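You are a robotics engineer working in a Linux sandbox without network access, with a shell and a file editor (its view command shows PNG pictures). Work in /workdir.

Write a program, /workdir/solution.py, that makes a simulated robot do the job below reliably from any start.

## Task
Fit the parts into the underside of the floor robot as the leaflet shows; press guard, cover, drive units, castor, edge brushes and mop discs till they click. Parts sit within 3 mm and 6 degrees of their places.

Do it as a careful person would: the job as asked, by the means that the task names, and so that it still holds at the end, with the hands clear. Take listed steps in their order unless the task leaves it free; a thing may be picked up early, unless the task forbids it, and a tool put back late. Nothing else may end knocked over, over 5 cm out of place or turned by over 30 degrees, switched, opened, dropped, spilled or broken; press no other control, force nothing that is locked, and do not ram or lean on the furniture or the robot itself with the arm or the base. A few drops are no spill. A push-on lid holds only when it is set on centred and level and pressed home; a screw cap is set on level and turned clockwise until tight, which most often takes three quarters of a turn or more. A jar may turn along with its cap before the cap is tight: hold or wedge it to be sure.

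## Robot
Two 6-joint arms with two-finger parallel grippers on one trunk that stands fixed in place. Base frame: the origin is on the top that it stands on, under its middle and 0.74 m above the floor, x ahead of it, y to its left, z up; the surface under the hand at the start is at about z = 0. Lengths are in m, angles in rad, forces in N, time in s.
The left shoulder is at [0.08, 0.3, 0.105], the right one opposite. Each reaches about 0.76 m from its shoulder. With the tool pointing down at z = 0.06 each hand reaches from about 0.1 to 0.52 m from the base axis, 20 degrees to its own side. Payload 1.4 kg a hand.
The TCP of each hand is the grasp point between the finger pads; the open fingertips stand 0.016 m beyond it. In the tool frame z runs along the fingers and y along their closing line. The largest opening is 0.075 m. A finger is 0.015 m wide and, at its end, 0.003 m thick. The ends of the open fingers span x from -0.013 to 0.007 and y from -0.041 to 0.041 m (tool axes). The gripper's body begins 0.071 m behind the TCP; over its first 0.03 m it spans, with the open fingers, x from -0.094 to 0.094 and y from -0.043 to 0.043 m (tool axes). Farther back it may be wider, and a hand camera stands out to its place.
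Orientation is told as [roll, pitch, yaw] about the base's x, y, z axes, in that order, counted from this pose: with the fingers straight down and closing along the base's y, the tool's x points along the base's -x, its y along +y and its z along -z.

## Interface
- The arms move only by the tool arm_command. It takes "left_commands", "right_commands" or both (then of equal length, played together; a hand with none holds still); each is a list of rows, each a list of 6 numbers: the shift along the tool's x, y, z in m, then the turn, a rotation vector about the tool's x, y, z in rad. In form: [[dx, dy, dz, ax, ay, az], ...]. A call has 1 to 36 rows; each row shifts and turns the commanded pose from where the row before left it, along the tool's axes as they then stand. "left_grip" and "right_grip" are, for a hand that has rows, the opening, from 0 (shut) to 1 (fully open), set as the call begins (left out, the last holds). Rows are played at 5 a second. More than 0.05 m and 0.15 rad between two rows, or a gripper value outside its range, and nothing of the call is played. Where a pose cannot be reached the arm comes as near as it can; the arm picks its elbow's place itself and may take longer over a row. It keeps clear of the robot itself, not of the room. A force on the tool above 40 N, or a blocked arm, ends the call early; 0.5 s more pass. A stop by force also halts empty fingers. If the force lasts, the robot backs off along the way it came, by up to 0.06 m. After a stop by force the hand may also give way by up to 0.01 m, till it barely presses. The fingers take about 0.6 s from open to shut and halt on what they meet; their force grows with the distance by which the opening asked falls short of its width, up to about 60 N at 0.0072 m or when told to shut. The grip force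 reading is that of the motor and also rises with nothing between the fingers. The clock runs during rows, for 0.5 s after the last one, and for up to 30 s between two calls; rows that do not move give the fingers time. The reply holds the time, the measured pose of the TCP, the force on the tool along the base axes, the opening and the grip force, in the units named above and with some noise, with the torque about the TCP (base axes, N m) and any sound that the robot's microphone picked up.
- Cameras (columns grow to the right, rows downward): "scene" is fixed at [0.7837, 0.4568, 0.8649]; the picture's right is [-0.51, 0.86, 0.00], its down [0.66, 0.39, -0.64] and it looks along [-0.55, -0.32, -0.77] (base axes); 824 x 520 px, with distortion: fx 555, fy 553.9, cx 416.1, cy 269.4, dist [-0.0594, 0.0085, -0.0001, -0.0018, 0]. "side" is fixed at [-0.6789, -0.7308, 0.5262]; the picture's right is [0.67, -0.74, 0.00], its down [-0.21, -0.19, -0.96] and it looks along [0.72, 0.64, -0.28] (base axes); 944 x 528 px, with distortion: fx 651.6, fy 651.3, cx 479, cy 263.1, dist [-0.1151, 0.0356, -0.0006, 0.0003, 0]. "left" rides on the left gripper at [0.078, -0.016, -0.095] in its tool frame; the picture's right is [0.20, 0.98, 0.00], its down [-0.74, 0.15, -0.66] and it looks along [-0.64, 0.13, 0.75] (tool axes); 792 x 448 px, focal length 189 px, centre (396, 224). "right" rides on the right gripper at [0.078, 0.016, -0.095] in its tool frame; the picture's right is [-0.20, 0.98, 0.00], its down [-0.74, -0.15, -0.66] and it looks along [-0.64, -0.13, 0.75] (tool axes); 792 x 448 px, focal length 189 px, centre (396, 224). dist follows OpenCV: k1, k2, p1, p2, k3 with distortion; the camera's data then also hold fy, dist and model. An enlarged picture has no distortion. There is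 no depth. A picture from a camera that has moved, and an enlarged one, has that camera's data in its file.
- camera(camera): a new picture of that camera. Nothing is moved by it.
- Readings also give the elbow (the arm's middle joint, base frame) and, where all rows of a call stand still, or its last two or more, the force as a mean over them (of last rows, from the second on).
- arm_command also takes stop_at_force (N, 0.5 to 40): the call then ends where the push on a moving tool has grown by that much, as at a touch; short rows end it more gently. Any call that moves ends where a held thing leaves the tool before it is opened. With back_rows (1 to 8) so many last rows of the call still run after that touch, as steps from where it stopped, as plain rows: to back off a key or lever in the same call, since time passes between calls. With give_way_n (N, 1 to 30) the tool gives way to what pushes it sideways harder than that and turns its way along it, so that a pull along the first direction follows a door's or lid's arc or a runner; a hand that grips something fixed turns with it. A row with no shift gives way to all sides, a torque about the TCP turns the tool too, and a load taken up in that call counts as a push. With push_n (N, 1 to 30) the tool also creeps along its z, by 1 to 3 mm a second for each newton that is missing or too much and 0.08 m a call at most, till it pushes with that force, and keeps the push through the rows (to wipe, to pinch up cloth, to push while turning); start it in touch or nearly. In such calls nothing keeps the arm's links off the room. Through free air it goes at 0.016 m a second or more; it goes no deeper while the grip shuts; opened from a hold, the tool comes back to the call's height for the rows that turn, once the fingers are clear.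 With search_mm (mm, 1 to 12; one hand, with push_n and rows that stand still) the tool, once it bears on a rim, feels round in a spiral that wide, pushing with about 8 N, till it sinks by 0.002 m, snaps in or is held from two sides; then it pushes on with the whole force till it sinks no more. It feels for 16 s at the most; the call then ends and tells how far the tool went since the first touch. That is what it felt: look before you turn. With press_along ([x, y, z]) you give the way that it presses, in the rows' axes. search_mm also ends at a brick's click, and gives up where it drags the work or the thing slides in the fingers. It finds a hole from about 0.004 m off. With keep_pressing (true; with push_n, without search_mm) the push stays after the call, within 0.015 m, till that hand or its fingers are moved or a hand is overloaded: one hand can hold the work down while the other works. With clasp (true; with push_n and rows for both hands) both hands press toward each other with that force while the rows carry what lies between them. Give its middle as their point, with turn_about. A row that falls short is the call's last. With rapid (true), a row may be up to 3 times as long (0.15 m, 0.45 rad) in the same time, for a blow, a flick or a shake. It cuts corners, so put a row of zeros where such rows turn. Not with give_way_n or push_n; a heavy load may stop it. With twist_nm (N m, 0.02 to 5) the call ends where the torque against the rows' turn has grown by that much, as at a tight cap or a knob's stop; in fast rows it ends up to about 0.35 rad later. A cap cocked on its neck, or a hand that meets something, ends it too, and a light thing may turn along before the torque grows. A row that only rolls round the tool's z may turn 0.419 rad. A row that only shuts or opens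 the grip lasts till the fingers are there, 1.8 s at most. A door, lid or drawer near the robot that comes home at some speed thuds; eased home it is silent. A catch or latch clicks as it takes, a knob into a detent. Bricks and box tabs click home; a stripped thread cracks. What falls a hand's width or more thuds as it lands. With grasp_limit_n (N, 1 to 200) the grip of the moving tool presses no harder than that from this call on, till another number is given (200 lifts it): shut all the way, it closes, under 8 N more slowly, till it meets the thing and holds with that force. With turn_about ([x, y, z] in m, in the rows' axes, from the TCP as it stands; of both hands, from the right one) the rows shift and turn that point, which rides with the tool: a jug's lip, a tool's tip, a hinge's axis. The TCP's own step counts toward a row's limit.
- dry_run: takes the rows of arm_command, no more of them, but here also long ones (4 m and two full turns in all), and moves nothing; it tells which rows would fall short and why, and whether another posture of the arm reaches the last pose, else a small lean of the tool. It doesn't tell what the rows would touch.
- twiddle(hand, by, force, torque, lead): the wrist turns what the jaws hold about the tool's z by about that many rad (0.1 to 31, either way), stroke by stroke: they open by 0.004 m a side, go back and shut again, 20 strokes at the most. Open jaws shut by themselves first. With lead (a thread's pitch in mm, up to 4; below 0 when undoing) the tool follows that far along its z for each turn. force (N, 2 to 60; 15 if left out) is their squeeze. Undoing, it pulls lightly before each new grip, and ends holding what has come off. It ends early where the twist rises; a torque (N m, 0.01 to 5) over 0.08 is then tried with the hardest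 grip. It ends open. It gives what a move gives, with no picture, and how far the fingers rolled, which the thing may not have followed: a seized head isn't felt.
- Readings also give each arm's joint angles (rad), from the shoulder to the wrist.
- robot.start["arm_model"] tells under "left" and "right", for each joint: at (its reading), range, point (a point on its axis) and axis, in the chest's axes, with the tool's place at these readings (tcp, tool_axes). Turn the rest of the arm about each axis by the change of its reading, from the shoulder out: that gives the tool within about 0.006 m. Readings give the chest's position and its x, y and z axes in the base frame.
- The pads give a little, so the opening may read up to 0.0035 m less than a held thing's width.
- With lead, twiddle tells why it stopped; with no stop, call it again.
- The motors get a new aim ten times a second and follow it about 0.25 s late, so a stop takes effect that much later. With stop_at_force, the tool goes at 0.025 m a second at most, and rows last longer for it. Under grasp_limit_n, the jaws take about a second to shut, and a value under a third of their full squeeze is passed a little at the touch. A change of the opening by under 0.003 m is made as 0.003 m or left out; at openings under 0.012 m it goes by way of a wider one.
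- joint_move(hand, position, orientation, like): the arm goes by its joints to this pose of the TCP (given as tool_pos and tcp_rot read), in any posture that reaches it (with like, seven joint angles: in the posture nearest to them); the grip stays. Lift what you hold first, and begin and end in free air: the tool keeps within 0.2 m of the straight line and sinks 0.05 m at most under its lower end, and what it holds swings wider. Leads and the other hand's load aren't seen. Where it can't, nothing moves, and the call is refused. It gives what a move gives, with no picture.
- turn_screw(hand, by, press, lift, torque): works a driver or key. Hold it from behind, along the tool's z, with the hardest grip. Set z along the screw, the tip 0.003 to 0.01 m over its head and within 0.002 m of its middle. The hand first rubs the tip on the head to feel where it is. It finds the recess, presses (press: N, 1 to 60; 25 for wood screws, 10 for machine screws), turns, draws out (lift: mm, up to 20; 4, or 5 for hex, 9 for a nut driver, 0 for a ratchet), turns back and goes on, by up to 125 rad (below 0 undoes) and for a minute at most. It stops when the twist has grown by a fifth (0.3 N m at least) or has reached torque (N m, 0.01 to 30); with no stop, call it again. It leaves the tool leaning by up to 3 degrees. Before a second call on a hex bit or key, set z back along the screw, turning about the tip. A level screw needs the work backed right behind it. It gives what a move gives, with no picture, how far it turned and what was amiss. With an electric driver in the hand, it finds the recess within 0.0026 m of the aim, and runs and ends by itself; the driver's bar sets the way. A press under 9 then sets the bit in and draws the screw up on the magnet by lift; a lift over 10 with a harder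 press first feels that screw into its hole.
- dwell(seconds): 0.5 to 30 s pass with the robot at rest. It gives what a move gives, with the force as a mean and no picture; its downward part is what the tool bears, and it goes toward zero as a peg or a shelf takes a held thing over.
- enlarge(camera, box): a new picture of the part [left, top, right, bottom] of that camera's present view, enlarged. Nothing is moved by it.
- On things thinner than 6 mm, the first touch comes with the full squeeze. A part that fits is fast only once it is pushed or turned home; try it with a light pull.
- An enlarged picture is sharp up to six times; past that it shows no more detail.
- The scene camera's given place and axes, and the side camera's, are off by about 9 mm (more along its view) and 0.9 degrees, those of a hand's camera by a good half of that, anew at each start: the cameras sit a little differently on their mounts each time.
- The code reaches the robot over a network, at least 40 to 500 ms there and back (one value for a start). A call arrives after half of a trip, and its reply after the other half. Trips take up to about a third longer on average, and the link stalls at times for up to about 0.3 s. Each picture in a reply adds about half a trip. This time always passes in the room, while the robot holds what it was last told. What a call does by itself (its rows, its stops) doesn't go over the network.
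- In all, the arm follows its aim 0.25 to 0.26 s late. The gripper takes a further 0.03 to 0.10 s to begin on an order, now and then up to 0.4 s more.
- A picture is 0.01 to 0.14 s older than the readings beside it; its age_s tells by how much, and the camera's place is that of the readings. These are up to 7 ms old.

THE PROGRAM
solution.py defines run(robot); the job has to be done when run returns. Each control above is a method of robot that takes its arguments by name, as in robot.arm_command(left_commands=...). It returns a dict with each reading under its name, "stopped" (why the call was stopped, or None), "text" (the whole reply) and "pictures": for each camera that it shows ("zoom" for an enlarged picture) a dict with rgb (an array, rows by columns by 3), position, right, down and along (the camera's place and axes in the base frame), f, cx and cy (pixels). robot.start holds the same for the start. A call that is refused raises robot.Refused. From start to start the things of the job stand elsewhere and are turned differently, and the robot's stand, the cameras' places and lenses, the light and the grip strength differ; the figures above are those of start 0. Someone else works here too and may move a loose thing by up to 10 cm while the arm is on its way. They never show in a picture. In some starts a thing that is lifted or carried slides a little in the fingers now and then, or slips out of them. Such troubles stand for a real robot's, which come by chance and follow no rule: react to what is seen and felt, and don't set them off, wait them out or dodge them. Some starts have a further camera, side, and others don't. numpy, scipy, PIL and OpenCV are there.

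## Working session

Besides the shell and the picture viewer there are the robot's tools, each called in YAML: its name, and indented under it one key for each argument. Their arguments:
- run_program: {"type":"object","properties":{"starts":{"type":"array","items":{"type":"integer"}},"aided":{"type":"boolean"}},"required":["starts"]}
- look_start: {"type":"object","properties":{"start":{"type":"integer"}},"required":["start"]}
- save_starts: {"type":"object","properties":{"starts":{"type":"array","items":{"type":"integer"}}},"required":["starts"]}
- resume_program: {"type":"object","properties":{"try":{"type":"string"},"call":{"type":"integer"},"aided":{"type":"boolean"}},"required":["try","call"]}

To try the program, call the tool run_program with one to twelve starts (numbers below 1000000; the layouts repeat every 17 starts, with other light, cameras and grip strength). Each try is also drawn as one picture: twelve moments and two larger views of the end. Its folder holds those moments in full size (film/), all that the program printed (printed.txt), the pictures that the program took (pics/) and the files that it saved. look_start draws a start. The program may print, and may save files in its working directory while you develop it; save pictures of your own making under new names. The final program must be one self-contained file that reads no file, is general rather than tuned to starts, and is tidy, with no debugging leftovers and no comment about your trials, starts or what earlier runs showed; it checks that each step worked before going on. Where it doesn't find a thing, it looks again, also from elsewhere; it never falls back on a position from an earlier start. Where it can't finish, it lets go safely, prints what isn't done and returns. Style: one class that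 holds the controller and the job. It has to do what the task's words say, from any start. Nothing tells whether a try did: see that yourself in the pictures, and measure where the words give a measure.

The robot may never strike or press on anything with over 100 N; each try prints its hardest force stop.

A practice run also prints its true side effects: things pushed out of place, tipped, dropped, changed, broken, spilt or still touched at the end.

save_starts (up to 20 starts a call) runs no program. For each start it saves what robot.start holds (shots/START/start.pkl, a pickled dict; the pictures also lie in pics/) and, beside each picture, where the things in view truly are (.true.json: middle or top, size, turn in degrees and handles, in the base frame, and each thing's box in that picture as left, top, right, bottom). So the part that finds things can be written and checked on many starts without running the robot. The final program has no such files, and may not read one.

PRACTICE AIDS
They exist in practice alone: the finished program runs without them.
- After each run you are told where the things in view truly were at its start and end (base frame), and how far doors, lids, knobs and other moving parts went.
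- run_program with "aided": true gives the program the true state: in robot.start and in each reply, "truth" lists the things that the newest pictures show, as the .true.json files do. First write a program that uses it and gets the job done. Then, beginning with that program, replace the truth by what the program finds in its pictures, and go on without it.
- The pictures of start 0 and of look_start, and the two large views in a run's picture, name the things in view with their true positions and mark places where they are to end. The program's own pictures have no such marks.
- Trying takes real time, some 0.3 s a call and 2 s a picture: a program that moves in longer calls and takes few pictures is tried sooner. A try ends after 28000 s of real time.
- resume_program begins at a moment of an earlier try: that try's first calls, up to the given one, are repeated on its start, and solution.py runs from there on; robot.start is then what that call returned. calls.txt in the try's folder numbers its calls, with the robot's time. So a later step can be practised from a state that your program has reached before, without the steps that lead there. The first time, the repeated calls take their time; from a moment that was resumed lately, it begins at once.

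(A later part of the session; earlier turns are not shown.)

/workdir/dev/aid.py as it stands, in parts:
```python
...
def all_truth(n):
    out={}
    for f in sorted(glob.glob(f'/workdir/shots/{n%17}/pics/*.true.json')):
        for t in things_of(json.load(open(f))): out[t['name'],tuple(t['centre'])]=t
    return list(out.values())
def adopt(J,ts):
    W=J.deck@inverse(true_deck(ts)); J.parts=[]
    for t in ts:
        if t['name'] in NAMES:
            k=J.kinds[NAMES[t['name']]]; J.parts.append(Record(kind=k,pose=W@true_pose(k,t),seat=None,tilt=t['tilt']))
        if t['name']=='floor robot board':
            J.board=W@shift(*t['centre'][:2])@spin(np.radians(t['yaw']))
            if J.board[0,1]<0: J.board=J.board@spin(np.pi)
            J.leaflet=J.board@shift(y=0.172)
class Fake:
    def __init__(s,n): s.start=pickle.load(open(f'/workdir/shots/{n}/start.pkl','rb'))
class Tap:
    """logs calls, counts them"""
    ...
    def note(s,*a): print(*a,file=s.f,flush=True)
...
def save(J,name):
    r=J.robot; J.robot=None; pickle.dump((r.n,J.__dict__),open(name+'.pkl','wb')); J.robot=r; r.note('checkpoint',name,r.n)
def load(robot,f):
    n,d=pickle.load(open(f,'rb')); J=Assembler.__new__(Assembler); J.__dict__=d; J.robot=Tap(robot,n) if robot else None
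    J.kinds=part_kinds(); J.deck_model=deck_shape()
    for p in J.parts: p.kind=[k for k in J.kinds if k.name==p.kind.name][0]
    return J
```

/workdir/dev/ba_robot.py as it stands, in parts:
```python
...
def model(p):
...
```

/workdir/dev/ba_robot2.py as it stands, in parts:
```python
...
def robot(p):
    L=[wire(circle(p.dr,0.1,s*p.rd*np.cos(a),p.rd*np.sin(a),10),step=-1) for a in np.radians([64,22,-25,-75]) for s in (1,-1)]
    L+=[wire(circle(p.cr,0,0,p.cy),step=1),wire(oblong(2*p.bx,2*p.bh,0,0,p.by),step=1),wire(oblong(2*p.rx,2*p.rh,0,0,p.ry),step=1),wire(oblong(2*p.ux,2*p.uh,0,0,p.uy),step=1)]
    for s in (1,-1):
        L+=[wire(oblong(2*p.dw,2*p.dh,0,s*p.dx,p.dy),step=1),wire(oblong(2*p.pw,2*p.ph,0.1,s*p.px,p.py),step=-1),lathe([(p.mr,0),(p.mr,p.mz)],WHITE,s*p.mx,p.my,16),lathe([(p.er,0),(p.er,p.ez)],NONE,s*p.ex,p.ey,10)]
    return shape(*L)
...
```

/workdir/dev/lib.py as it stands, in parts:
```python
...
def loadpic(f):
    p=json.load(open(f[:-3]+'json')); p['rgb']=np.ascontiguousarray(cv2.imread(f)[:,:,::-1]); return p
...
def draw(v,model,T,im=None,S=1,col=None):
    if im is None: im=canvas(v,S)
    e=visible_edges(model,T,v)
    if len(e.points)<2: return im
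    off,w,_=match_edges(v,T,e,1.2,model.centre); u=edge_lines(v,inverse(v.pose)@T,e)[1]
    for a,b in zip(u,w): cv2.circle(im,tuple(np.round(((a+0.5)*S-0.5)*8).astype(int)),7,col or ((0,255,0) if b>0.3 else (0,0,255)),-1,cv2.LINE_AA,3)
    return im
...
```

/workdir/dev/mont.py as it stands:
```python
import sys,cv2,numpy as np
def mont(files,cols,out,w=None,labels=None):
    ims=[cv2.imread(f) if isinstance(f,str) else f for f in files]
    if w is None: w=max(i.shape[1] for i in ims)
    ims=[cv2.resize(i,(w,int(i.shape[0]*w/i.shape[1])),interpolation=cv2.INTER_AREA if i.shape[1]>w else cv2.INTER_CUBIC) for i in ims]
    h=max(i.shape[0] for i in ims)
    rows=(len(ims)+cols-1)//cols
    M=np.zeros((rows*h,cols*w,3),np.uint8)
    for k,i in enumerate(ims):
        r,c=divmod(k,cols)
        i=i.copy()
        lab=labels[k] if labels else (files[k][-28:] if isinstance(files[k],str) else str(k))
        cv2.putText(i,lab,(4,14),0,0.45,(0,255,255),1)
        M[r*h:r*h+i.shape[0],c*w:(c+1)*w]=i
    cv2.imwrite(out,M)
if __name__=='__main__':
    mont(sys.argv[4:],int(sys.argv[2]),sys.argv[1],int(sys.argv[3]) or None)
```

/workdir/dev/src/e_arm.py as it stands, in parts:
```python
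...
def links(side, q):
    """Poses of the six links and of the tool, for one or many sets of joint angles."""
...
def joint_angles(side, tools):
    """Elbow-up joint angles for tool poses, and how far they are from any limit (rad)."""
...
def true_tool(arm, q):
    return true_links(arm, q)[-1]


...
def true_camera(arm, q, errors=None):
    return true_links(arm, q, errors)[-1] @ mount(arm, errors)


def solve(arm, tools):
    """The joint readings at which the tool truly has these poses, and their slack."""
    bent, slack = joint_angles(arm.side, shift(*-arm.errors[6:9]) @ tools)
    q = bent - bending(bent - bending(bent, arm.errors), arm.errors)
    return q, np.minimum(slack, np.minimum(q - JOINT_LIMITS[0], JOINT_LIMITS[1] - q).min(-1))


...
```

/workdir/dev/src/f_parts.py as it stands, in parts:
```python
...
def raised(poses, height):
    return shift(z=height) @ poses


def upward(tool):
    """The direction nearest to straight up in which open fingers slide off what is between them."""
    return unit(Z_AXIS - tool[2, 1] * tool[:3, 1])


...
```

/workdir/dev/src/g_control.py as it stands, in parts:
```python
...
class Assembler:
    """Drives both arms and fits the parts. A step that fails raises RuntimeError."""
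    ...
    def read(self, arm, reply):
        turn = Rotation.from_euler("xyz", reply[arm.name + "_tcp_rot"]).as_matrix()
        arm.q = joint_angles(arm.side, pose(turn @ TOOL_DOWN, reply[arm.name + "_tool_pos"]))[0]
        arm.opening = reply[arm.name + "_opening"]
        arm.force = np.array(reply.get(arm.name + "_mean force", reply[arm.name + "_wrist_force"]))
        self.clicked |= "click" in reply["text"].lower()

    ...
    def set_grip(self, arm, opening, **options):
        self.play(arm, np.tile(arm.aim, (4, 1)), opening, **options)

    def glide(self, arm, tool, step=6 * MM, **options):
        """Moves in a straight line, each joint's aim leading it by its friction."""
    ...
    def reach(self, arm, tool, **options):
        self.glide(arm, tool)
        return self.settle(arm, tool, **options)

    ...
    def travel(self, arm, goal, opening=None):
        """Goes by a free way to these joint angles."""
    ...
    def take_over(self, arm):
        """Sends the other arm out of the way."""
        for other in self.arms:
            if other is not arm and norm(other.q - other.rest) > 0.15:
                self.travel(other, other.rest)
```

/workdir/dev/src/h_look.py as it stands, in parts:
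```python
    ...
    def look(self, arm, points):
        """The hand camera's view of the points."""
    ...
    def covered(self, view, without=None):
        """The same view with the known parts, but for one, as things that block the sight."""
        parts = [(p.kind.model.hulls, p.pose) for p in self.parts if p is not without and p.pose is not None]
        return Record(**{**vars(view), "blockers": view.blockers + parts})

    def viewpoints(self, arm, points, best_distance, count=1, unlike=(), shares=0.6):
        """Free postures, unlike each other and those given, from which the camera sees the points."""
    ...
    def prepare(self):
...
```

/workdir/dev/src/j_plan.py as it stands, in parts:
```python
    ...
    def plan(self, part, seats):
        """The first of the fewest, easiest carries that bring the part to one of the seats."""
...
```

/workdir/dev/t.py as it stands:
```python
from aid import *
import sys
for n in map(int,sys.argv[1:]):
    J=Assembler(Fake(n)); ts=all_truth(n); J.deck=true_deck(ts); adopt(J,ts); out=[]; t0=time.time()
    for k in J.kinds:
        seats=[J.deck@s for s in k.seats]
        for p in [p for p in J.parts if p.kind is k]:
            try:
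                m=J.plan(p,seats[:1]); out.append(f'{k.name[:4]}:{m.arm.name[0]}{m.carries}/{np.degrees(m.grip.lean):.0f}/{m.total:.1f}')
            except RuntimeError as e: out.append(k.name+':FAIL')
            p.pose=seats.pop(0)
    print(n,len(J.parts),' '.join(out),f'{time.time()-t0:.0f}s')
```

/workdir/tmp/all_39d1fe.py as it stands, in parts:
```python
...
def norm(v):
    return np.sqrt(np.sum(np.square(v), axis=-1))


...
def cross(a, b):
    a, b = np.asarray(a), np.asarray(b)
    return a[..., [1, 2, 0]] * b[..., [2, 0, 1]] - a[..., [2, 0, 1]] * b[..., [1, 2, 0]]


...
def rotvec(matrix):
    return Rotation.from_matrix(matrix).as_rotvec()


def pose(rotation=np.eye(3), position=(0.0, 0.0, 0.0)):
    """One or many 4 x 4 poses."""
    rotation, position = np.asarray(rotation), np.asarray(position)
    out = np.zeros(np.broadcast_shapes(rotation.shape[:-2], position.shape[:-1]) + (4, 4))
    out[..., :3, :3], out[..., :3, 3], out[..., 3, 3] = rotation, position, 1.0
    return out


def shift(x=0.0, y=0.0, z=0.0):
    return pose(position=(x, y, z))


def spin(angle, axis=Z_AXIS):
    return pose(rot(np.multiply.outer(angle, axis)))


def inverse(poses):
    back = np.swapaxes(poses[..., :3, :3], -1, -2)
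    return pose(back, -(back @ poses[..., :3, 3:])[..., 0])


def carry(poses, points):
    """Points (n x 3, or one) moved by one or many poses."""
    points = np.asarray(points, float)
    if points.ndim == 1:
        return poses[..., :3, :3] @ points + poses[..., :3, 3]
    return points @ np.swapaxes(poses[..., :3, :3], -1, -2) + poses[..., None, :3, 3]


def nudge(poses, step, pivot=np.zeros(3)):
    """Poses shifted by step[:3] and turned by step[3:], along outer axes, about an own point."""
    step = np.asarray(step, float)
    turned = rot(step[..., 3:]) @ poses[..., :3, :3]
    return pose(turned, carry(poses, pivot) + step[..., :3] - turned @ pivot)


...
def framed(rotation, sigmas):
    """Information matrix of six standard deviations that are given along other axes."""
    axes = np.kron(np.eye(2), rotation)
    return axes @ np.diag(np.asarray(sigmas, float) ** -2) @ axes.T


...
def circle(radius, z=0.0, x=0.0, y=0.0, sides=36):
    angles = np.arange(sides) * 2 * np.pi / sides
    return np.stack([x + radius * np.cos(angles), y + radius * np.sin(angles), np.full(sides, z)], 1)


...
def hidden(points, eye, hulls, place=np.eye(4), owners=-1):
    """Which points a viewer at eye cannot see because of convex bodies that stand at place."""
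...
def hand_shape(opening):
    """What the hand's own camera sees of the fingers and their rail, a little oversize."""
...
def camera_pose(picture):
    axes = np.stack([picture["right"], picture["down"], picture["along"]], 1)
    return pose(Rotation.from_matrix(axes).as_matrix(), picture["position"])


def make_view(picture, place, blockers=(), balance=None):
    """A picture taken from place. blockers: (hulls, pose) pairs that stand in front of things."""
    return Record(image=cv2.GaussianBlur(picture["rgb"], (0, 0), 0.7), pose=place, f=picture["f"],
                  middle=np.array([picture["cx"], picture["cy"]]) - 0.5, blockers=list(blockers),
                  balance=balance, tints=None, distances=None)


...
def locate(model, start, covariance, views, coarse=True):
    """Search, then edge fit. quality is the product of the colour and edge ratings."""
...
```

```bash
cd /workdir/dev; (python3 t.py 4 5 6 7 8 9 10 > /tmp/a.txt &  python3 t.py 11 12 13 14 15 16 > /tmp/b.txt; wait); cat /tmp/a.txt /tmp/b.txt
```

```text
4 13 brus:l1/-10/1.1 roll:l1/-10/1.1 batt:l1/10/1.3 battery cover:FAIL driv:r1/-10/1.2 driv:r3/-110/4.9 cast:r2/45/3.8 dust:r1/-20/1.4 filt:r1/-20/2.2 edge:l1/20/1.6 edge:l1/-10/1.1 mop :r1/-10/1.1 mop :l1/10/1.2 3s
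5 13 brus:r1/-30/2.0 roll:r1/-20/1.5 batt:r1/0/1.2 batt:r1/-10/1.3 driv:r1/-10/1.1 driv:r3/-90/4.7 castor:FAIL dust:r1/0/1.1 filt:r1/-10/2.0 edge:r1/10/1.2 edge:r1/-10/1.2 mop :r1/0/1.1 mop :r1/0/1.1 3s
11 13 brush roller:FAIL roll:l1/0/1.1 batt:l1/10/1.1 batt:l1/10/1.1 driv:l1/-20/1.6 driv:r2/-45/3.6 cast:r3/-90/5.0 dust:l1/-10/1.2 filt:l1/-20/2.4 edge:l1/10/1.2 edge:l1/-10/1.1 mop :l1/0/1.1 mop :l1/0/1.2 5sTraceback (most recent call last):
  File "/workdir/dev/t.py", line 9, in <module>
    m=J.plan(p,seats[:1]); out.append(f'{k.name[:4]}:{m.arm.name[0]}{m.carries}/{np.degrees(m.grip.lean):.0f}/{m.total:.1f}')
  File "/workdir/dev/../tmp/all_353280.py", line 1203, in plan
    kind, bulks = part.kind, self.obstacles(without=part)
                             ~~~~~~~~~~~~~~^^^^^^^^^^^^^^
  File "/workdir/dev/../tmp/all_353280.py", line 949, in obstacles
    bulks += placed(DECK_BULKS, self.deck) + placed([bulk(780, 320, 0, 12)], self.board)
                                             ~~~~~~^^^^^^^^^^^^^^^^^^^^^^^^^^^^^^^^^^^^^
  File "/workdir/dev/../tmp/all_353280.py", line 662, in placed
    return [Record(pose=place @ b.pose, half=b.half, rounded=b.rounded) for b in bulks]
                        ~~~~~~^~~~~~~~
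ValueError: matmul: Input operand 0 does not have enough dimensions (has 0, gufunc core with signature (n?,k),(k,m?)->(n?,m?) requires 1)
Traceback (most recent call last):
  File "/workdir/dev/t.py", line 9, in <module>
    m=J.plan(p,seats[:1]); out.append(f'{k.name[:4]}:{m.arm.name[0]}{m.carries}/{np.degrees(m.grip.lean):.0f}/{m.total:.1f}')
  File "/workdir/dev/../tmp/all_353280.py", line 1203, in plan
    kind, bulks = part.kind, self.obstacles(without=part)
                             ~~~~~~~~~~~~~~^^^^^^^^^^^^^^
  File "/workdir/dev/../tmp/all_353280.py", line 949, in obstacles
    bulks += placed(DECK_BULKS, self.deck) + placed([bulk(780, 320, 0, 12)], self.board)
                                             ~~~~~~^^^^^^^^^^^^^^^^^^^^^^^^^^^^^^^^^^^^^
  File "/workdir/dev/../tmp/all_353280.py", line 662, in placed
    return [Record(pose=place @ b.pose, half=b.half, rounded=b.rounded) for b in bulks]
                        ~~~~~~^~~~~~~~
ValueError: matmul: Input operand 0 does not have enough dimensions (has 0, gufunc core with signature (n?,k),(k,m?)->(n?,m?) requires 1)
```

```bash
cd /workdir/dev; python3 - <<'E'
def sub(f,a,b,n=1):
    s=open(f).read(); assert a in s,(f,a); open(f,'w').write(s.replace(a,b) if n==0 else s.replace(a,b,n))
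sub('aid.py',"J.parts=[]\n","J.parts=[]\n    if J.board is None: J.board=shift(J.deck[0,3]-0.008,J.deck[1,3])@spin(-np.pi/2); J.leaflet=J.board@shift(y=0.172)\n")
sub('aid.py',"class Fake:",'''    for p in J.parts:
        if 1<p.tilt<60:
            c=carry(inverse(J.board),p.pose[:3,3])[:2]; k=np.argmax(np.abs(c)-[.39,.16]); out=J.board[:3,k]*np.sign(c[k])
            p.pose=nudge(p.pose,np.r_[0,0,0,cross(Z_AXIS,out)*np.radians(p.tilt)],p.kind.model.centre)
class Fake:''')
E
(python3 t.py 4 5 6 7 8 9 10 > /tmp/a.txt &  python3 t.py 11 12 13 14 15 16 > /tmp/b.txt; wait); cat /tmp/a.txt /tmp/b.txt | sed 's/brus:/r/;s/roll://;s/batt://g;s/driv:/D/g;s/cast:/C/;s/dust://;s/filt:/F/;s/edge://g;s/mop ://g'
```

```text
4 13 rl1/-10/1.1 l1/-10/1.1 l1/10/1.3 battery cover:FAIL Dr1/-10/1.2 Dr3/-110/4.9 Cr2/45/3.8 r1/-20/1.4 Fr1/-20/2.2 l1/20/1.6 l1/-10/1.1 r1/-10/1.1 l1/10/1.2 3s
5 13 rr1/-30/2.0 r1/-20/1.5 r1/0/1.2 r1/10/1.1 Dr1/-10/1.1 Dr3/-90/4.7 castor:FAIL r1/0/1.1 Fr1/-10/2.0 r1/10/1.2 r1/-10/1.2 r1/0/1.1 r1/0/1.1 4s
6 13 brush roller:FAIL l1/0/1.1 l1/0/1.1 l1/10/1.1 Dr3/-110/5.0 Dr3/90/4.6 Cr3/-90/4.7 l1/-10/1.1 Fl1/-30/2.6 l1/10/1.2 l1/-10/1.1 l1/0/1.1 l1/10/1.2 11s
7 13 rl2/-20/3.0 r1/-10/1.3 r1/0/1.2 r1/10/1.1 Dr2/45/3.6 drive unit:FAIL Cr3/-90/4.8 r1/0/1.1 filter:FAIL r1/10/1.2 r1/-10/1.2 r1/0/1.1 r1/0/1.1 9s
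8 13 rl2/-10/2.3 l1/-30/2.2 r1/-20/1.5 r1/-10/1.4 Dr3/-90/4.6 Dr3/-90/4.7 Cr3/-90/4.9 r1/0/1.1 Fr1/-10/1.9 l2/0/2.1 r1/20/1.3 r1/0/1.1 r1/0/1.1 6s
9 13 rl1/-20/1.5 l1/0/1.1 l1/10/1.1 l1/20/1.4 Dr3/70/4.9 Dl2/45/3.6 Cl2/45/4.2 l1/-10/1.2 Fr1/-30/2.8 l1/10/1.2 l1/-10/1.1 l1/0/1.1 l1/0/1.1 8s
10 13 rr1/-30/2.0 r1/-10/1.3 r1/0/1.2 r1/10/1.3 Dr1/-10/1.1 Dr3/-110/5.1 Cr2/45/3.6 r1/0/1.1 Fr1/-10/2.0 r1/10/1.2 r1/20/1.3 r1/0/1.1 r1/0/1.1 4s
11 13 brush roller:FAIL l1/0/1.1 l1/10/1.1 l1/10/1.1 Dl1/-20/1.6 Dr2/-45/3.6 Cr3/-90/5.0 l1/-10/1.2 Fl1/-20/2.4 l1/10/1.2 l1/-10/1.1 l1/10/1.1 l1/0/1.2 5s
12 13 rl2/0/2.3 r1/-10/1.3 r1/0/1.2 r1/-10/1.2 drive unit:FAIL Dr1/-10/1.1 Cr3/70/5.1 r1/0/1.1 Fr1/-10/2.0 r1/10/1.2 r1/10/1.2 r1/0/1.1 r1/0/1.1 11s
13 13 rl1/0/1.4 l1/0/1.1 l1/10/1.1 l1/10/1.1 Dr3/-110/5.0 Dr3/-90/4.7 Cr2/45/4.0 l1/-10/1.2 Fr1/-30/2.8 l1/10/1.2 l1/-10/1.1 l1/0/1.1 l1/0/1.2 7s
14 13 rl1/0/1.1 l1/0/1.1 l1/10/1.1 l1/10/1.1 Dl1/-20/1.6 Dr2/-45/3.6 Cl2/45/3.8 l1/-10/1.2 Fr1/-30/2.8 l1/10/1.2 l1/-10/1.1 l1/0/1.1 l1/0/1.1 4s
15 13 rl1/0/1.1 l1/0/1.1 l1/10/1.1 l1/10/1.1 Dr3/70/5.0 Dr2/-45/3.6 Cl2/45/3.7 l1/-10/1.1 Fl1/20/2.5 l1/10/1.2 l1/-10/1.1 l1/10/1.1 l1/10/1.2 4s
16 13 brush roller:FAIL r1/-10/1.3 r1/-10/1.2 r1/10/1.1 Dr3/-110/4.9 drive unit:FAIL Cr3/-90/4.7 r1/0/1.1 Fr1/-10/2.0 r1/10/1.3 r1/10/1.2 r1/0/1.1 r1/0/1.1 8s
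```

```bash
cd /workdir; cat > dev/src/k_job.py <<'E'

    # -------------------------------------------------------- picking up

    def sight_part(self, arm, part, sigmas, axes=np.eye(3), coarse=True):
        """Looks at a part and fits its model, starting from where it should be."""
        kind = part.kind
        margin = 2.5 * max(sigmas[:3]) + 6 * MM
        corners = kind.corners + margin * np.sign(kind.corners - kind.model.centre)
        view = self.covered(self.look(arm, carry(part.pose, corners)), part)
        view.blockers.append((self.deck_model.hulls, self.deck))
        covariance = np.linalg.inv(framed(axes, sigmas))
        if kind.round:
            keep = np.eye(6)
            keep[3:, 3:] -= 0.99 * np.outer(part.pose[:3, 2], part.pose[:3, 2])
            covariance = keep @ covariance @ keep.T
        found = locate(kind.model, part.pose, covariance, [view], coarse)
        self.trace("part", view, kind.model, found, part.pose)
        return found

    def pick(self, part, move):
        arm, grip = move.arm, move.grip
        relation = inverse(part.pose) @ move.take
        rise = upward(move.take)
        self.take_over(arm)
        self.travel(arm, solve(arm, shift(*HOVER * rise) @ move.take)[0], min(grip.width + 18 * MM, FULL_OPENING))
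        part.pose = self.sight_part(arm, part, [4 * MM, 4 * MM, 1.5 * MM, 0.02, 0.02, 0.08]).pose
        tool = part.pose @ relation
        clear = (carry(part.pose, part.kind.corners) - carry(tool, [0, 0, 16 * MM])) @ rise
        self.reach(arm, shift(*(clear.max() + 4 * MM) * rise) @ tool, tolerance=1.5 * MM)
        part.pose = self.sight_part(arm, part, [1.5 * MM, 1.5 * MM, 1 * MM, 0.02, 0.02, 0.03], coarse=False).pose
        tool = part.pose @ relation
        self.reach(arm, tool, tolerance=1.3 * MM)
        self.set_grip(arm, 0.0, grasp_limit_n=35)
        arm.part, arm.held = part, inverse(true_tool(arm, arm.q)) @ part.pose
        self.glide(arm, raised(true_tool(arm, arm.q), HOVER))
        self.sight_held(arm, [2 * MM, 1.5 * MM, 2 * MM, 0.03, 0.08, 0.04])

    def sight_held(self, arm, sigmas):
        part, tool = arm.part, true_tool(arm, arm.q)
        part.pose = tool @ arm.held
        found = self.sight_part(arm, part, sigmas, tool[:3, :3])
        part.pose = found.pose
        arm.held = inverse(true_tool(arm, arm.q)) @ part.pose
        return found

    def deck_here(self, arm):
        """The floor robot's pose as this arm's camera sees it from where it is."""
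        view = self.covered(self.look(arm, carry(self.deck, circle(0.14))))
        found = locate(self.deck_model, self.deck, np.diag([3 * MM] * 3 + [0.015] * 3) ** 2, [view])
        self.trace("deck", view, self.deck_model, found, self.deck)
        return found

    def trace(self, *args):
        pass
E
cat >> dev/aid.py <<'E'
def fmt(T): return np.r_[T[:3,3]*1e3,np.degrees(rotvec(T[:3,:3]))].round(1)
def fgap(g): return np.r_[g[:3]*1e3,np.degrees(g[3:])].round(1)
def _trace(self,tag,view,model,found,start):
    self.robot.note('   ',tag,f'q {found.quality:.2f} c {found.colour:.2f} e {found.edge:.2f} s {found.support:.2f} n {found.count}','moved',fgap(gap(start,found.pose,model.centre)))
    cv2.imwrite(f'v{self.robot.n:04d}_{tag}.jpg',draw(view,model,found.pose))
Assembler.trace=_trace
E
cat > solution.py <<'E'
import sys; sys.path.insert(0,'/workdir/dev')
from aid import *
def run(robot):
    J=Assembler(Tap(robot)); J.prepare()
    n=int(os.getcwd().split('start')[-1]); adopt(J,all_truth(n)); save(J,'prep')
    part=[p for p in J.parts if p.kind is J.kinds[0]][0]
    seat=J.deck@part.kind.seats[0]
    m=J.plan(part,[seat]); arm=m.arm
    J.pick(part,m); J.robot.note('held',fmt(arm.held),fmt(inverse(m.grip.pose)))
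    J.travel(arm,solve(arm,raised(m.put,0.035))[0])
    J.sight_held(arm,[2*MM,.5*MM,2*MM,.02,.08,.02]); J.robot.note('held',fmt(arm.held))
    J.deck_here(arm); save(J,'over')
E
```

```text
(no output)
```

run_program:
  starts: [0]

```text
start 0: the program ran to its end; ended at 220 s after 78 calls; force stops 0; side effects: none; picture: runs/012_start0/film.png
truly, at the start (base frame, m): floor robot middle [0.343, 0.17, 0.049], turned -90.0 degrees; brush roller middle [0.455, 0.416, 0.028], turned 101.0 degrees; battery pack middle [0.292, 0.421, 0.028], turned 178.0 degrees; dust box middle [0.33, -0.04, 0.029], turned -90.0 degrees; filter cassette middle [0.485, -0.18, 0.022], turned -17.0 degrees; roller guard middle [0.375, 0.44, 0.019], turned -90.0 degrees; battery cover middle [0.195, 0.39, 0.018], turned 149.0 degrees; drive unit middle [0.435, -0.02, 0.039], turned -90.0 degrees; edge brush middle [0.287, 0.5, 0.023], turned -90.0 degrees; mop disc middle [0.144, -0.072, 0.011], turned -118.0 degrees; drive unit middle [0.427, -0.09, 0.026], turned 44.0 degrees; edge brush middle [0.207, 0.534, 0.023], turned -81.0 degrees; mop disc middle [0.256, -0.038, 0.023], turned -6.0 degrees; ball castor middle [0.382, -0.191, 0.026], turned -141.0 degrees; floor robot board middle [0.335, 0.17, 0.006], turned -90.0 degrees; floor robot leaflet middle [0.612, 0.173, 0.133], turned -91.0 degrees
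truly, at the end (base frame, m): floor robot middle [0.343, 0.17, 0.049], turned -90.0 degrees; brush roller middle [0.454, 0.415, 0.028], turned 100.0 degrees; battery pack middle [0.292, 0.421, 0.028], turned 178.0 degrees; dust box middle [0.33, -0.04, 0.029], turned -90.0 degrees; filter cassette middle [0.485, -0.18, 0.022], turned -18.0 degrees; roller guard middle [0.375, 0.44, 0.019], turned -90.0 degrees; battery cover middle [0.195, 0.39, 0.018], turned 149.0 degrees; drive unit middle [0.435, -0.02, 0.039], turned -90.0 degrees; edge brush middle [0.287, 0.5, 0.023], turned -90.0 degrees; mop disc middle [0.144, -0.072, 0.011], turned -118.0 degrees; drive unit middle [0.427, -0.09, 0.026], turned 44.0 degrees; edge brush middle [0.207, 0.534, 0.023], turned -81.0 degrees; mop disc middle [0.256, -0.038, 0.023], turned -7.0 degrees; ball castor middle [0.382, -0.19, 0.026], turned 131.0 degrees; floor robot board middle [0.335, 0.17, 0.006], turned -90.0 degrees; floor robot leaflet middle [0.612, 0.173, 0.133], turned -91.0 degrees
truly, parts that move: teal card box right back ear turns from 90 (shut) to 0 (open) degrees: 0 at the start, 0 to 0 on the way, 0 at the end; teal card box right side turns from 90 (shut) to 0 (open) degrees: 0 at the start, 0 to 0 on the way, 0 at the end; teal card box right front ear turns from 90 (shut) to 0 (open) degrees: -0 at the start, -0 to -0 on the way, -0 at the end; teal card box right lid wing turns from 90 (shut) to 0 (open) degrees: 0 at the start, 0 to 0 on the way, 0 at the end
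```

```bash
cd /workdir/runs/012_start0; sed -n '/checkpoint prep/,$p' log.txt | cut -c1-260; python3 ../../dev/mont.py /workdir/tmp/m1.png 3 520 v00*part.jpg v00*deck.jpg
```

```text
checkpoint prep 55
56 arm_command right_commands=35 z 266.4 F [0.5, -0.3, 2.1] op 0.075 0.1  right joints allow a turn about the tool's z of: [2.269, -2.269]
57 arm_command left_commands=31 z 88.0 F [-3.7, 0.1, -1.5] op 0.075 0.0  left joints allow a turn about the tool's z of: [0.524, -1.222]
58 arm_command left_commands=4 left_grip=0.653 z 89.1 F [-4.0, -0.5, -0.1] op 0.049 0.1  left joints allow a turn about the tool's z of: [0.524, -1.222]
59 enlarge camera=left box=[209  50 624 284]  
    part q 0.55 c 0.53 e 0.76 s 0.67 n 293 moved [-1.7 -0.3 -3.4  0.8 -2.7 -0.7]
60 arm_command left_commands=7 z 53.5 F [2.7, 0.3, 0.1] op 0.049 0.1  left joints allow a turn about the tool's z of: [0.524, -3.665]
61 arm_command left_commands=3 z 61.6 F [1.0, 0.4, 0.5] op 0.049 0.1  left joints allow a turn about the tool's z of: [0.524, -3.665]
62 enlarge camera=left box=[210  59 623 293]  
    part q 0.56 c 0.59 e 0.73 s 0.62 n 366 moved [ 0.9 -0.3 -0.4 -0.8 -1.9 -0.3]
63 arm_command left_commands=7 z 35.0 F [1.7, -0.1, 0.7] op 0.049 0.1  left joints allow a turn about the tool's z of: [0.524, -3.665]
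64 arm_command left_commands=3 z 34.4 F [1.0, -0.5, -0.2] op 0.049 0.0  left joints allow a turn about the tool's z of: [0.524, -3.665]
65 arm_command left_commands=3 z 34.6 F [1.9, 0.3, -0.7] op 0.049 0.1  left joints allow a turn about the tool's z of: [0.524, -3.665]
66 arm_command left_commands=3 z 34.7 F [0.5, 0.3, -0.8] op 0.049 0.1  left joints allow a turn about the tool's z of: [0.524, -3.665]
67 arm_command left_commands=3 z 38.5 F [1.4, -0.1, 0.0] op 0.049 0.0  left joints allow a turn about the tool's z of: [0.524, -3.665]
68 arm_command left_commands=3 z 38.5 F [-1.1, -0.3, 1.1] op 0.049 0.1  left joints allow a turn about the tool's z of: [0.524, -3.665]
69 arm_command left_commands=4 grasp_limit_n=35 left_grip=0.0 z 38.2 F [-2.1, -0.3, 1.5] op 0.0293 35.1  left joints allow a turn about the tool's z of: [0.524, -3.665]
70 arm_command left_commands=10 z 77.2 F [-0.4, -0.8, -1.2] op 0.0122 0.0 stopped in row 10 (left hand): the held thing left the tool; the commanded pose is now the measured one left joints allow a turn about the tool's z of: [0.524, -3.665] | stopped in row 1
71 enlarge camera=left box=[178  37 671 316]  
    part q 0.33 c 0.33 e 0.58 s 0.41 n 204 moved [ -3.2  -0.   -6.  -13.8  -1.7  -0.4]
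held [  -5.4   -6.1   33.6 -174.8    0.6  -36.7] [  -3.    -0.    27.1 -179.3    0.   -15.7]
72 arm_command left_commands=4 z 100.8 F [-0.8, 0.5, -2.1] op 0.0 8.6  left joints allow a turn about the tool's z of: [0.524, -3.665]
73 joint_move hand=left z 100.7 F [-0.9, -0.1, 0.5] op 0.0 8.3  
74 arm_command left_commands=36 z 272.0 F [1.4, 0.9, 1.9] op 0.0 8.0  left joints allow a turn about the tool's z of: [3.665, -0.349]
75 arm_command left_commands=4 z 280.3 F [1.4, 0.6, 2.5] op 0.0 7.5  left joints allow a turn about the tool's z of: [3.84, -0.349]
76 arm_command left_commands=11 z 125.5 F [-0.3, -0.2, 0.7] op 0.0 8.0  left joints allow a turn about the tool's z of: [4.014, -0.175]
77 enlarge camera=left box=[156  39 660 324]  
    part q 0.26 c 0.37 e 0.44 s 0.34 n 193 moved [-1.4 -2.5 -2.5  3.5  2.6 -4.8]
held [ -3.5  -5.5  36.  173.8   7.2  42.1]
78 enlarge camera=left box=[134   0 648 291]  
    deck q 0.71 c 0.61 e 0.91 s 0.86 n 400 moved [-1.7 -1.3 -0.6 -0.4  0.3 -0.2]
checkpoint over 78
```

View /workdir/tmp/m1.png

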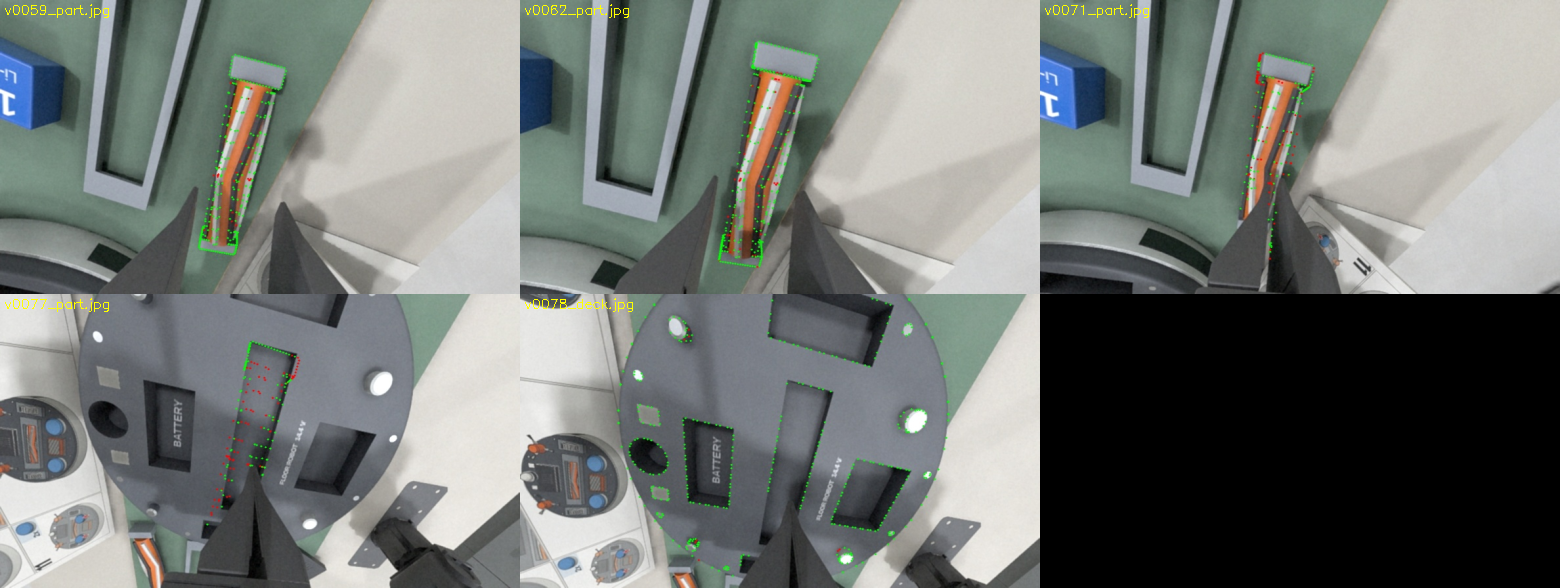

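View /workdir/runs/012_start0/v0062_part.jpg

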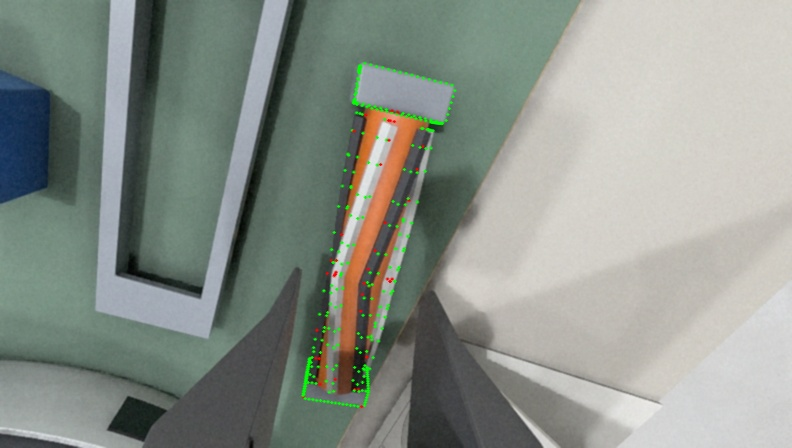

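```bash
cd /workdir/dev; cat >> aid.py <<'E'
def view_of(J,arm,f,opening=None):
    p=loadpic(f); q=joint_angles(arm.side,camera_pose(p)@inverse(arm.given_mount))[0]
    v=make_view(p,true_camera(arm,q),[(hand_shape(arm.opening if opening is None else opening).hulls,true_tool(arm,q))],arm.balance); v.q=q; return v
def pic_of(run,call):
    """the zoom picture saved for a call number"""
    n=0; fs=sorted(glob.glob(run+'/pics/*_zoom.png'),key=lambda f:int(os.path.basename(f).split('_')[0]))
    calls=[int(l.split()[0]) for l in open(run+'/calls.txt') if l.strip().endswith('enlarge')]
    return fs[calls.index(call)-len(calls)]
E
cat > t.py <<'E'
from aid import *
R='/workdir/runs/012_start0'; J=load(None,R+'/prep.pkl'); a=J.arms[0]
print(a.errors*1e3)
for c in (59,62,71):
    v=view_of(J,a,pic_of(R,c),.049 if c<70 else 0)
    for p in J.parts:
        if p.kind.name in('brush roller','roller guard'):
            for sig in ([4e-3,4e-3,4e-3,.05,.05,.05],[4e-3,4e-3,4e-3,.002,.002,.05]):
                f=locate(p.kind.model,p.pose,np.diag(sig)**2,[v]); print(c,p.kind.name,f'{f.quality:.2f} {f.support:.2f}',fgap(gap(p.pose,f.pose,p.kind.model.centre)),fgap(np.sqrt(np.diag(np.linalg.inv(f.information)))*10)/10)
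    f=locate(J.deck_model,J.deck,np.diag([3e-3]*3+[.02]*3)**2,[v]); print('deck',f.quality,f.count,fgap(gap(J.deck,f.pose)))
E
python3 t.py
```

```text
[-12.94  -6.11   2.18 -52.23  -1.18   4.59 -10.22   4.32   0.11   5.88  -4.21  -3.39  -2.1   -0.78   1.15   7.94   0.6   -2.21]
59 brush roller 0.55 0.67 [-1.5 -0.3 -3.8  0.6 -3.5 -0.7] [0.09 0.08 0.42 0.38 0.5  0.09]
59 brush roller 0.54 0.63 [-1.7 -0.3 -3.9  0.  -0.1 -0.8] [0.07 0.07 0.29 0.11 0.11 0.07]
59 roller guard 0.71 0.80 [-1.4 -0.6  0.2  2.3  3.7 -1. ] [0.12 0.44 0.4  0.49 0.5  0.14]
59 roller guard 0.65 0.75 [-0.7  2.1  1.9  0.   0.1 -0.1] [0.12 0.31 0.4  0.11 0.11 0.09]
deck 0.49137379264430875 25 [-1.  -0.2 -0.5 -0.1 -0.6 -0.1]
62 brush roller 0.58 0.63 [-0.7 -0.6 -3.9 -0.2 -4.8 -1. ] [0.07 0.07 0.28 0.28 0.34 0.08]
62 brush roller 0.56 0.58 [-1.2 -0.8 -3.3 -0.  -0.1 -0.6] [0.07 0.06 0.24 0.11 0.11 0.07]
62 roller guard 0.70 0.76 [-0.7 -0.4  0.1  1.3  2.6 -0.7] [0.1  0.38 0.33 0.41 0.43 0.12]
62 roller guard 0.68 0.74 [-0.4  1.3  1.   0.   0.1 -0.2] [0.09 0.27 0.3  0.11 0.11 0.09]
deck 0.2431606107700826 0 [ 0.7  0.6  0.8 -0.3 -0.1 -0.4]
71 brush roller 0.54 0.65 [-2.4 -0.5 -3.4 -0.1 -3.7 -1.2] [0.13 0.08 0.59 0.44 0.67 0.12]
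71 brush roller 0.54 0.61 [-2.5 -0.5 -4.3  0.  -0.1 -1. ] [0.11 0.08 0.58 0.11 0.11 0.1 ]
71 roller guard 0.72 0.81 [-1.7 -0.2 -1.4  1.2  5.5 -0.3] [0.11 0.46 0.39 0.5  0.54 0.14]
71 roller guard 0.67 0.72 [-1.   1.7  0.2  0.1  0.1 -0.3] [0.12 0.34 0.4  0.11 0.11 0.09]
deck 0.545227157498766 35 [-0.6 -0.5 -1.4 -0.1 -0.3 -0.1]
```

```bash
cd /workdir/dev; cat ba_parts.py | cut -c1-330; python3 - <<'E'
import pickle
d=pickle.load(open('/workdir/runs/006_start0/data.pkl','rb')); print(type(d),len(d)); x=d[0] if isinstance(d,list) else d
print({k:(type(v).__name__ if not isinstance(v,(str,int,float)) else v) for k,v in x.items()} if isinstance(x,dict) else [type(i) for i in x])
E
```

```text
from lib import *
import sys
D=pickle.load(open('../runs/006_start0/data.pkl','rb'))['data']
AX=pose(rot([0,np.pi/2,0]))
def roller(p): return shape(*[block(p.t,p.w,0,p.h,GREY,x=s*(74-p.t/2),bevel=p.b) for s in (1,-1)],lathe([(14,-63),(14,63)],ORANGE,place=shift(z=15.5)@AX,edges=False))
def battery(p): return shape(block(71,p.w,0,p.h,NAVY,bevel=p.b))
def guard(p): return shape(block(164,p.w,0,p.h,GREY,bevel=p.b),wire(oblong(p.il,p.iw,p.h+.01)))
def cover(p): return shape(block(80,p.w,0,p.h,SLATE,bevel=p.b))
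def brush(p): return shape(lathe([(p.r,0),(p.r,22-p.c),(p.r1,22)],ORANGE))
def dust(p): return shape(block(66,p.w,0,p.h,CLEAR,bevel=p.b),wire(oblong(p.il,p.iw,p.h+.01)))
def filt(p): return shape(block(59,p.w,0,p.h,ORANGE,bevel=p.b),wire(oblong(p.il,p.iw,p.h+.01)))
def drive(p): return shape(block(p.w,71,0,p.h,GREY,bevel=p.b),lathe([(24,-9),(24,9)],BLACK,place=shift(z=29)@AX,edges=False),*[wire(carry(shift(z=p.hz)@AX,circle(p.hr,s*p.hx)),s*X_AXIS) for s in (1,-1)])
def mop(p): return shape(lathe([(28.5,0),(28.5,p.z1),(28.5,p.z2),(p.r1,p.h)],[WHITE,WHITE,SKY,SKY,SKY]))
def castor(p): return shape(lathe([(p.r0,0),(14.5,p.z0),(14.5,p.z1),(p.r1,p.z2)],BLACK),lathe([(p.r2,p.z2),(p.r3,39),(p.r4,43),(4,46)],WHITE))
S=dict(roller=(roller,dict(t=11,w=33,h=22,b=1),range(0,6)),battery=(battery,dict(w=37,h=32,b=1),range(6,12)),guard=(guard,dict(w=49,h=13,b=.4,il=122,iw=32),range(12,18)),
 cover=(cover,dict(w=46,h=12,b=.5),range(18,24)),brush=(brush,dict(r=12.5,c=2,r1=10.7),range(24,36)),dust=(dust,dict(w=52,h=34,b=.3,il=60,iw=46),range(36,42)),
 filt=(filt,dict(w=45,h=19,b=1,il=52,iw=38),range(42,48)),drive=(drive,dict(w=29,h=34,b=1,hz=29,hr=16,hx=9.5),[*range(48,54),*range(60,66)]),mop=(mop,dict(z1=12,z2=19,r1=26.5,h=21),[*range(54,60),*range(66,72)]),
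 castor=(castor,dict(r0=13.5,z0=1,z1=33,r1=13.5,z2=34,r2=12,r3=11,r4=8.7),range(72,78)))
def coarse(m,T,v,amp=0.09):
    e=visible_edges(m,T,v,150); rel=inverse(v.pose)@T
    loc,u,n=edge_lines(v,rel,e); g=v.image.astype(np.float32); gx,gy=cv2.Sobel(g,-1,1,0),cv2.Sobel(g,-1,0,1)
    c=pixels(v,carry(rel,m.centre))[0]; best=[]
    A=np.arctan2(n[:,1],n[:,0])%np.pi; b=np.round(A/np.pi*8).astype(int)%8
    maps=np.stack([cv2.GaussianBlur(cv2.dilate(np.clip((norm(gx*np.cos(a)+gy*np.sin(a))-1.5*norm(gy*np.cos(a)-gx*np.sin(a)))/(norm(g)+25)-.1,0,.4).astype(np.float32),np.ones((5,5))),(0,0),3) for a in np.arange(8)*np.pi/8])
    r=np.arange(-amp*v.f,amp*v.f,4); G=np.array(list(product(r,r)))
    for sc in (.94,1,1.06):
      for a in (-.06,0,.06):
        U=(u-c)@rot([0,0,a])[:2,:2].T*sc+c; P=np.round(U[None]+G[:,None]).astype(int); ok=(P>0).all(-1)&(P[...,0]<792)&(P[...,1]<448); P*=ok[...,None]
        s=(maps[b[None],P[...,1],P[...,0]]*ok).mean(1); k=s.argmax(); cc=carry(rel,m.centre)
        w=swing(unit(cc),unit(cc+np.r_[G[k]/v.f*cc[2],0])); R=pose(rot(w))@nudge(rel,np.r_[cc*(1/sc-1),unit(cc)*a],m.centre); best.append((s[k],v.pose@R))
    best.sort(key=lambda x:-x[0])
    return max((refine(m,T,[v],framed(np.eye(3),[.01]*3+[.06]*3),(8,6,4,3,2,1.5,1.5)) for _,T in best[:4]),key=lambda f:f.support)
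if __name__=='__main__':
  out={}; ims=[]
  for k in sys.argv[1:]:
    build,par,idx=S[k]; m=build(Record(**par)); obs=[]
    for i in idx:
        d=D[i]; th=d['th']; v=make_view(d['zoom'],camera_pose(d['zoom']))
        Rs=[rot([0,0,np.radians(th['yaw'])])] if th['tilt']<45 else [rot([0,0,np.radians(th['yaw']+a)])@rot([0,np.pi/2,0]) for a in (0,90,180,270)]
        c=m.centre if k!='roller' else np.array([0,0,.0155])
        f=max((coarse(m,pose(R,np.array(th['centre'])-R@c),v) for R in Rs),key=lambda f:f.support)
        obs.append(Record(view=v,T=f.pose,q=f.support,i=i))
    print(k,np.array([o.q for o in obs])); obs=[o for o in obs if o.q>0.5*max(x.q for x in obs)]
    par=bundle(build,par,[x for x in par if x!='b'],obs)
    pickle.dump([(o.i,o.T,o.q) for o in obs],open(f'../tmp/fit_{k}.pkl','wb'))
    ims+=[draw(o.view,build(Record(**par)),o.T)[:,130:662] for o in (obs[0],obs[-1])]
  mont(ims,4,'../tmp/m1.png',440)
<class 'dict'> 2
{'start': 'dict', 'data': 'list'}
```

```bash
cd /workdir; cat > solution.py <<'E'
import sys; sys.path.insert(0,'/workdir/dev')
from aid import *
def run(robot):
    J=load(robot,'/workdir/runs/012_start0/prep.pkl'); data=[]; k=0
    for arm in J.arms[::-1]:
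        J.take_over(arm); tried=[]
        mine=[p for p in J.parts if (p.pose[1,3]>0.17)==(arm.side>0)]
        for p in mine*3:
            for q in J.viewpoints(arm,carry(p.pose,p.kind.corners),0.15,unlike=tried,shares=0.95):
                try: J.travel(arm,q,FULL_OPENING)
                except RuntimeError as e: print(e); continue
                tried.append(q); k+=1; cam=true_camera(arm,arm.q)
                for i,o in [*enumerate(J.parts),(-1,None)]:
                    pts=carry(o.pose,o.kind.corners+0.008*np.sign(o.kind.corners-o.kind.model.centre)) if o else carry(J.deck,circle(0.14))
                    l=carry(inverse(cam),pts); s=l[:,:2]/np.maximum(l[:,2:],.01)
                    ok=(np.abs(s)<[1.8,1.15]).all(1)&~hidden(pts,cam[:3,3],hand_shape(arm.opening).hulls,true_tool(arm,arm.q))
                    if ok.mean()>(.8 if o else .4) and norm(l.mean(0))<(.22 if o else .4):
                        v=J.look(arm,pts); data.append(Record(view=v,part=i,posture=k,arm=arm.name))
    pickle.dump(data,open('data.pkl','wb')); print(len(data),np.bincount([d.part+1 for d in data]))
E
```

```text
(no output)
```

resume_program:
  try: "012_start0"
  call: 55

```text
start 0: the program ran to its end; ended at 496 s after 101 calls; force stops 0; side effects: none; picture: runs/013_start0/film.png
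truly, at the start (base frame, m): floor robot middle [0.343, 0.17, 0.049], turned -90.0 degrees; brush roller middle [0.455, 0.416, 0.028], turned 101.0 degrees; battery pack middle [0.292, 0.421, 0.028], turned 178.0 degrees; dust box middle [0.33, -0.04, 0.029], turned -90.0 degrees; filter cassette middle [0.485, -0.18, 0.022], turned -17.0 degrees; roller guard middle [0.375, 0.44, 0.019], turned -90.0 degrees; battery cover middle [0.195, 0.39, 0.018], turned 149.0 degrees; drive unit middle [0.435, -0.02, 0.039], turned -90.0 degrees; edge brush middle [0.287, 0.5, 0.023], turned -90.0 degrees; mop disc middle [0.144, -0.072, 0.011], turned -118.0 degrees; drive unit middle [0.427, -0.09, 0.026], turned 44.0 degrees; edge brush middle [0.207, 0.534, 0.023], turned -81.0 degrees; mop disc middle [0.256, -0.038, 0.023], turned -6.0 degrees; ball castor middle [0.382, -0.191, 0.026], turned -141.0 degrees; floor robot board middle [0.335, 0.17, 0.006], turned -90.0 degrees; floor robot leaflet middle [0.612, 0.173, 0.133], turned -91.0 degrees
truly, at the end (base frame, m): floor robot middle [0.343, 0.17, 0.049], turned -90.0 degrees; brush roller middle [0.455, 0.416, 0.028], turned 101.0 degrees; battery pack middle [0.292, 0.421, 0.028], turned 178.0 degrees; dust box middle [0.33, -0.04, 0.029], turned -90.0 degrees; filter cassette middle [0.485, -0.18, 0.022], turned -17.0 degrees; roller guard middle [0.375, 0.44, 0.019], turned -90.0 degrees; battery cover middle [0.195, 0.39, 0.018], turned 149.0 degrees; drive unit middle [0.435, -0.02, 0.039], turned -90.0 degrees; edge brush middle [0.287, 0.5, 0.023], turned -90.0 degrees; mop disc middle [0.144, -0.072, 0.011], turned -118.0 degrees; drive unit middle [0.427, -0.09, 0.026], turned 44.0 degrees; edge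 brush middle [0.207, 0.534, 0.023], turned -81.0 degrees; mop disc middle [0.256, -0.038, 0.023], turned -6.0 degrees; ball castor middle [0.382, -0.191, 0.026], turned -141.0 degrees; teal card box right front ear middle [-0.027, 0.363, -0.103], turned to -0.0 degrees (shut 90.0, open 0.0)
truly, parts that move: teal card box right back ear turns from 90 (shut) to 0 (open) degrees: 0 at the start, 0 to 0 on the way, 0 at the end; teal card box right side turns from 90 (shut) to 0 (open) degrees: 0 at the start, 0 to 0 on the way, 0 at the end; teal card box right front ear turns from 90 (shut) to 0 (open) degrees: -0 at the start, -0 to -0 on the way, -0 at the end; teal card box right lid wing turns from 90 (shut) to 0 (open) degrees: 0 at the start, 0 to 0 on the way, 0 at the end
40 [9 3 3 3 3 1 2 4 0 1 1 1 5 4]
```

```bash
cd /workdir; python3 - <<'E'
s=open('solution.py').read()
s=s.replace("        J.take_over(arm); tried=[]\n","""        J.take_over(arm); tried=[]; keep=arm.postures
        q=J.random.uniform([-1.7,-0.9,0.6,-0.4,0.7,-1.9],[1.7,1.5,2.5,1.45,2.45,1.9],(250000,6)); T=links(arm.side,q)[-1]
        low=q[(T[:,2,2]<-0.6)&(T[:,2,3]>0.085)&(T[:,2,3]<0.13)]
""").replace("            for q in J.viewpoints(arm,carry(p.pose,p.kind.corners),0.15,unlike=tried,shares=0.95):\n","""            arm.postures=low; vs=J.viewpoints(arm,carry(p.pose,p.kind.corners),0.14,unlike=tried,shares=0.95); arm.postures=keep
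            for q in vs:
""").replace("mine*3","mine*4").replace("(.22 if o","(.23 if o")
open('solution.py','w').write(s)
E
```

```text
(no output)
```

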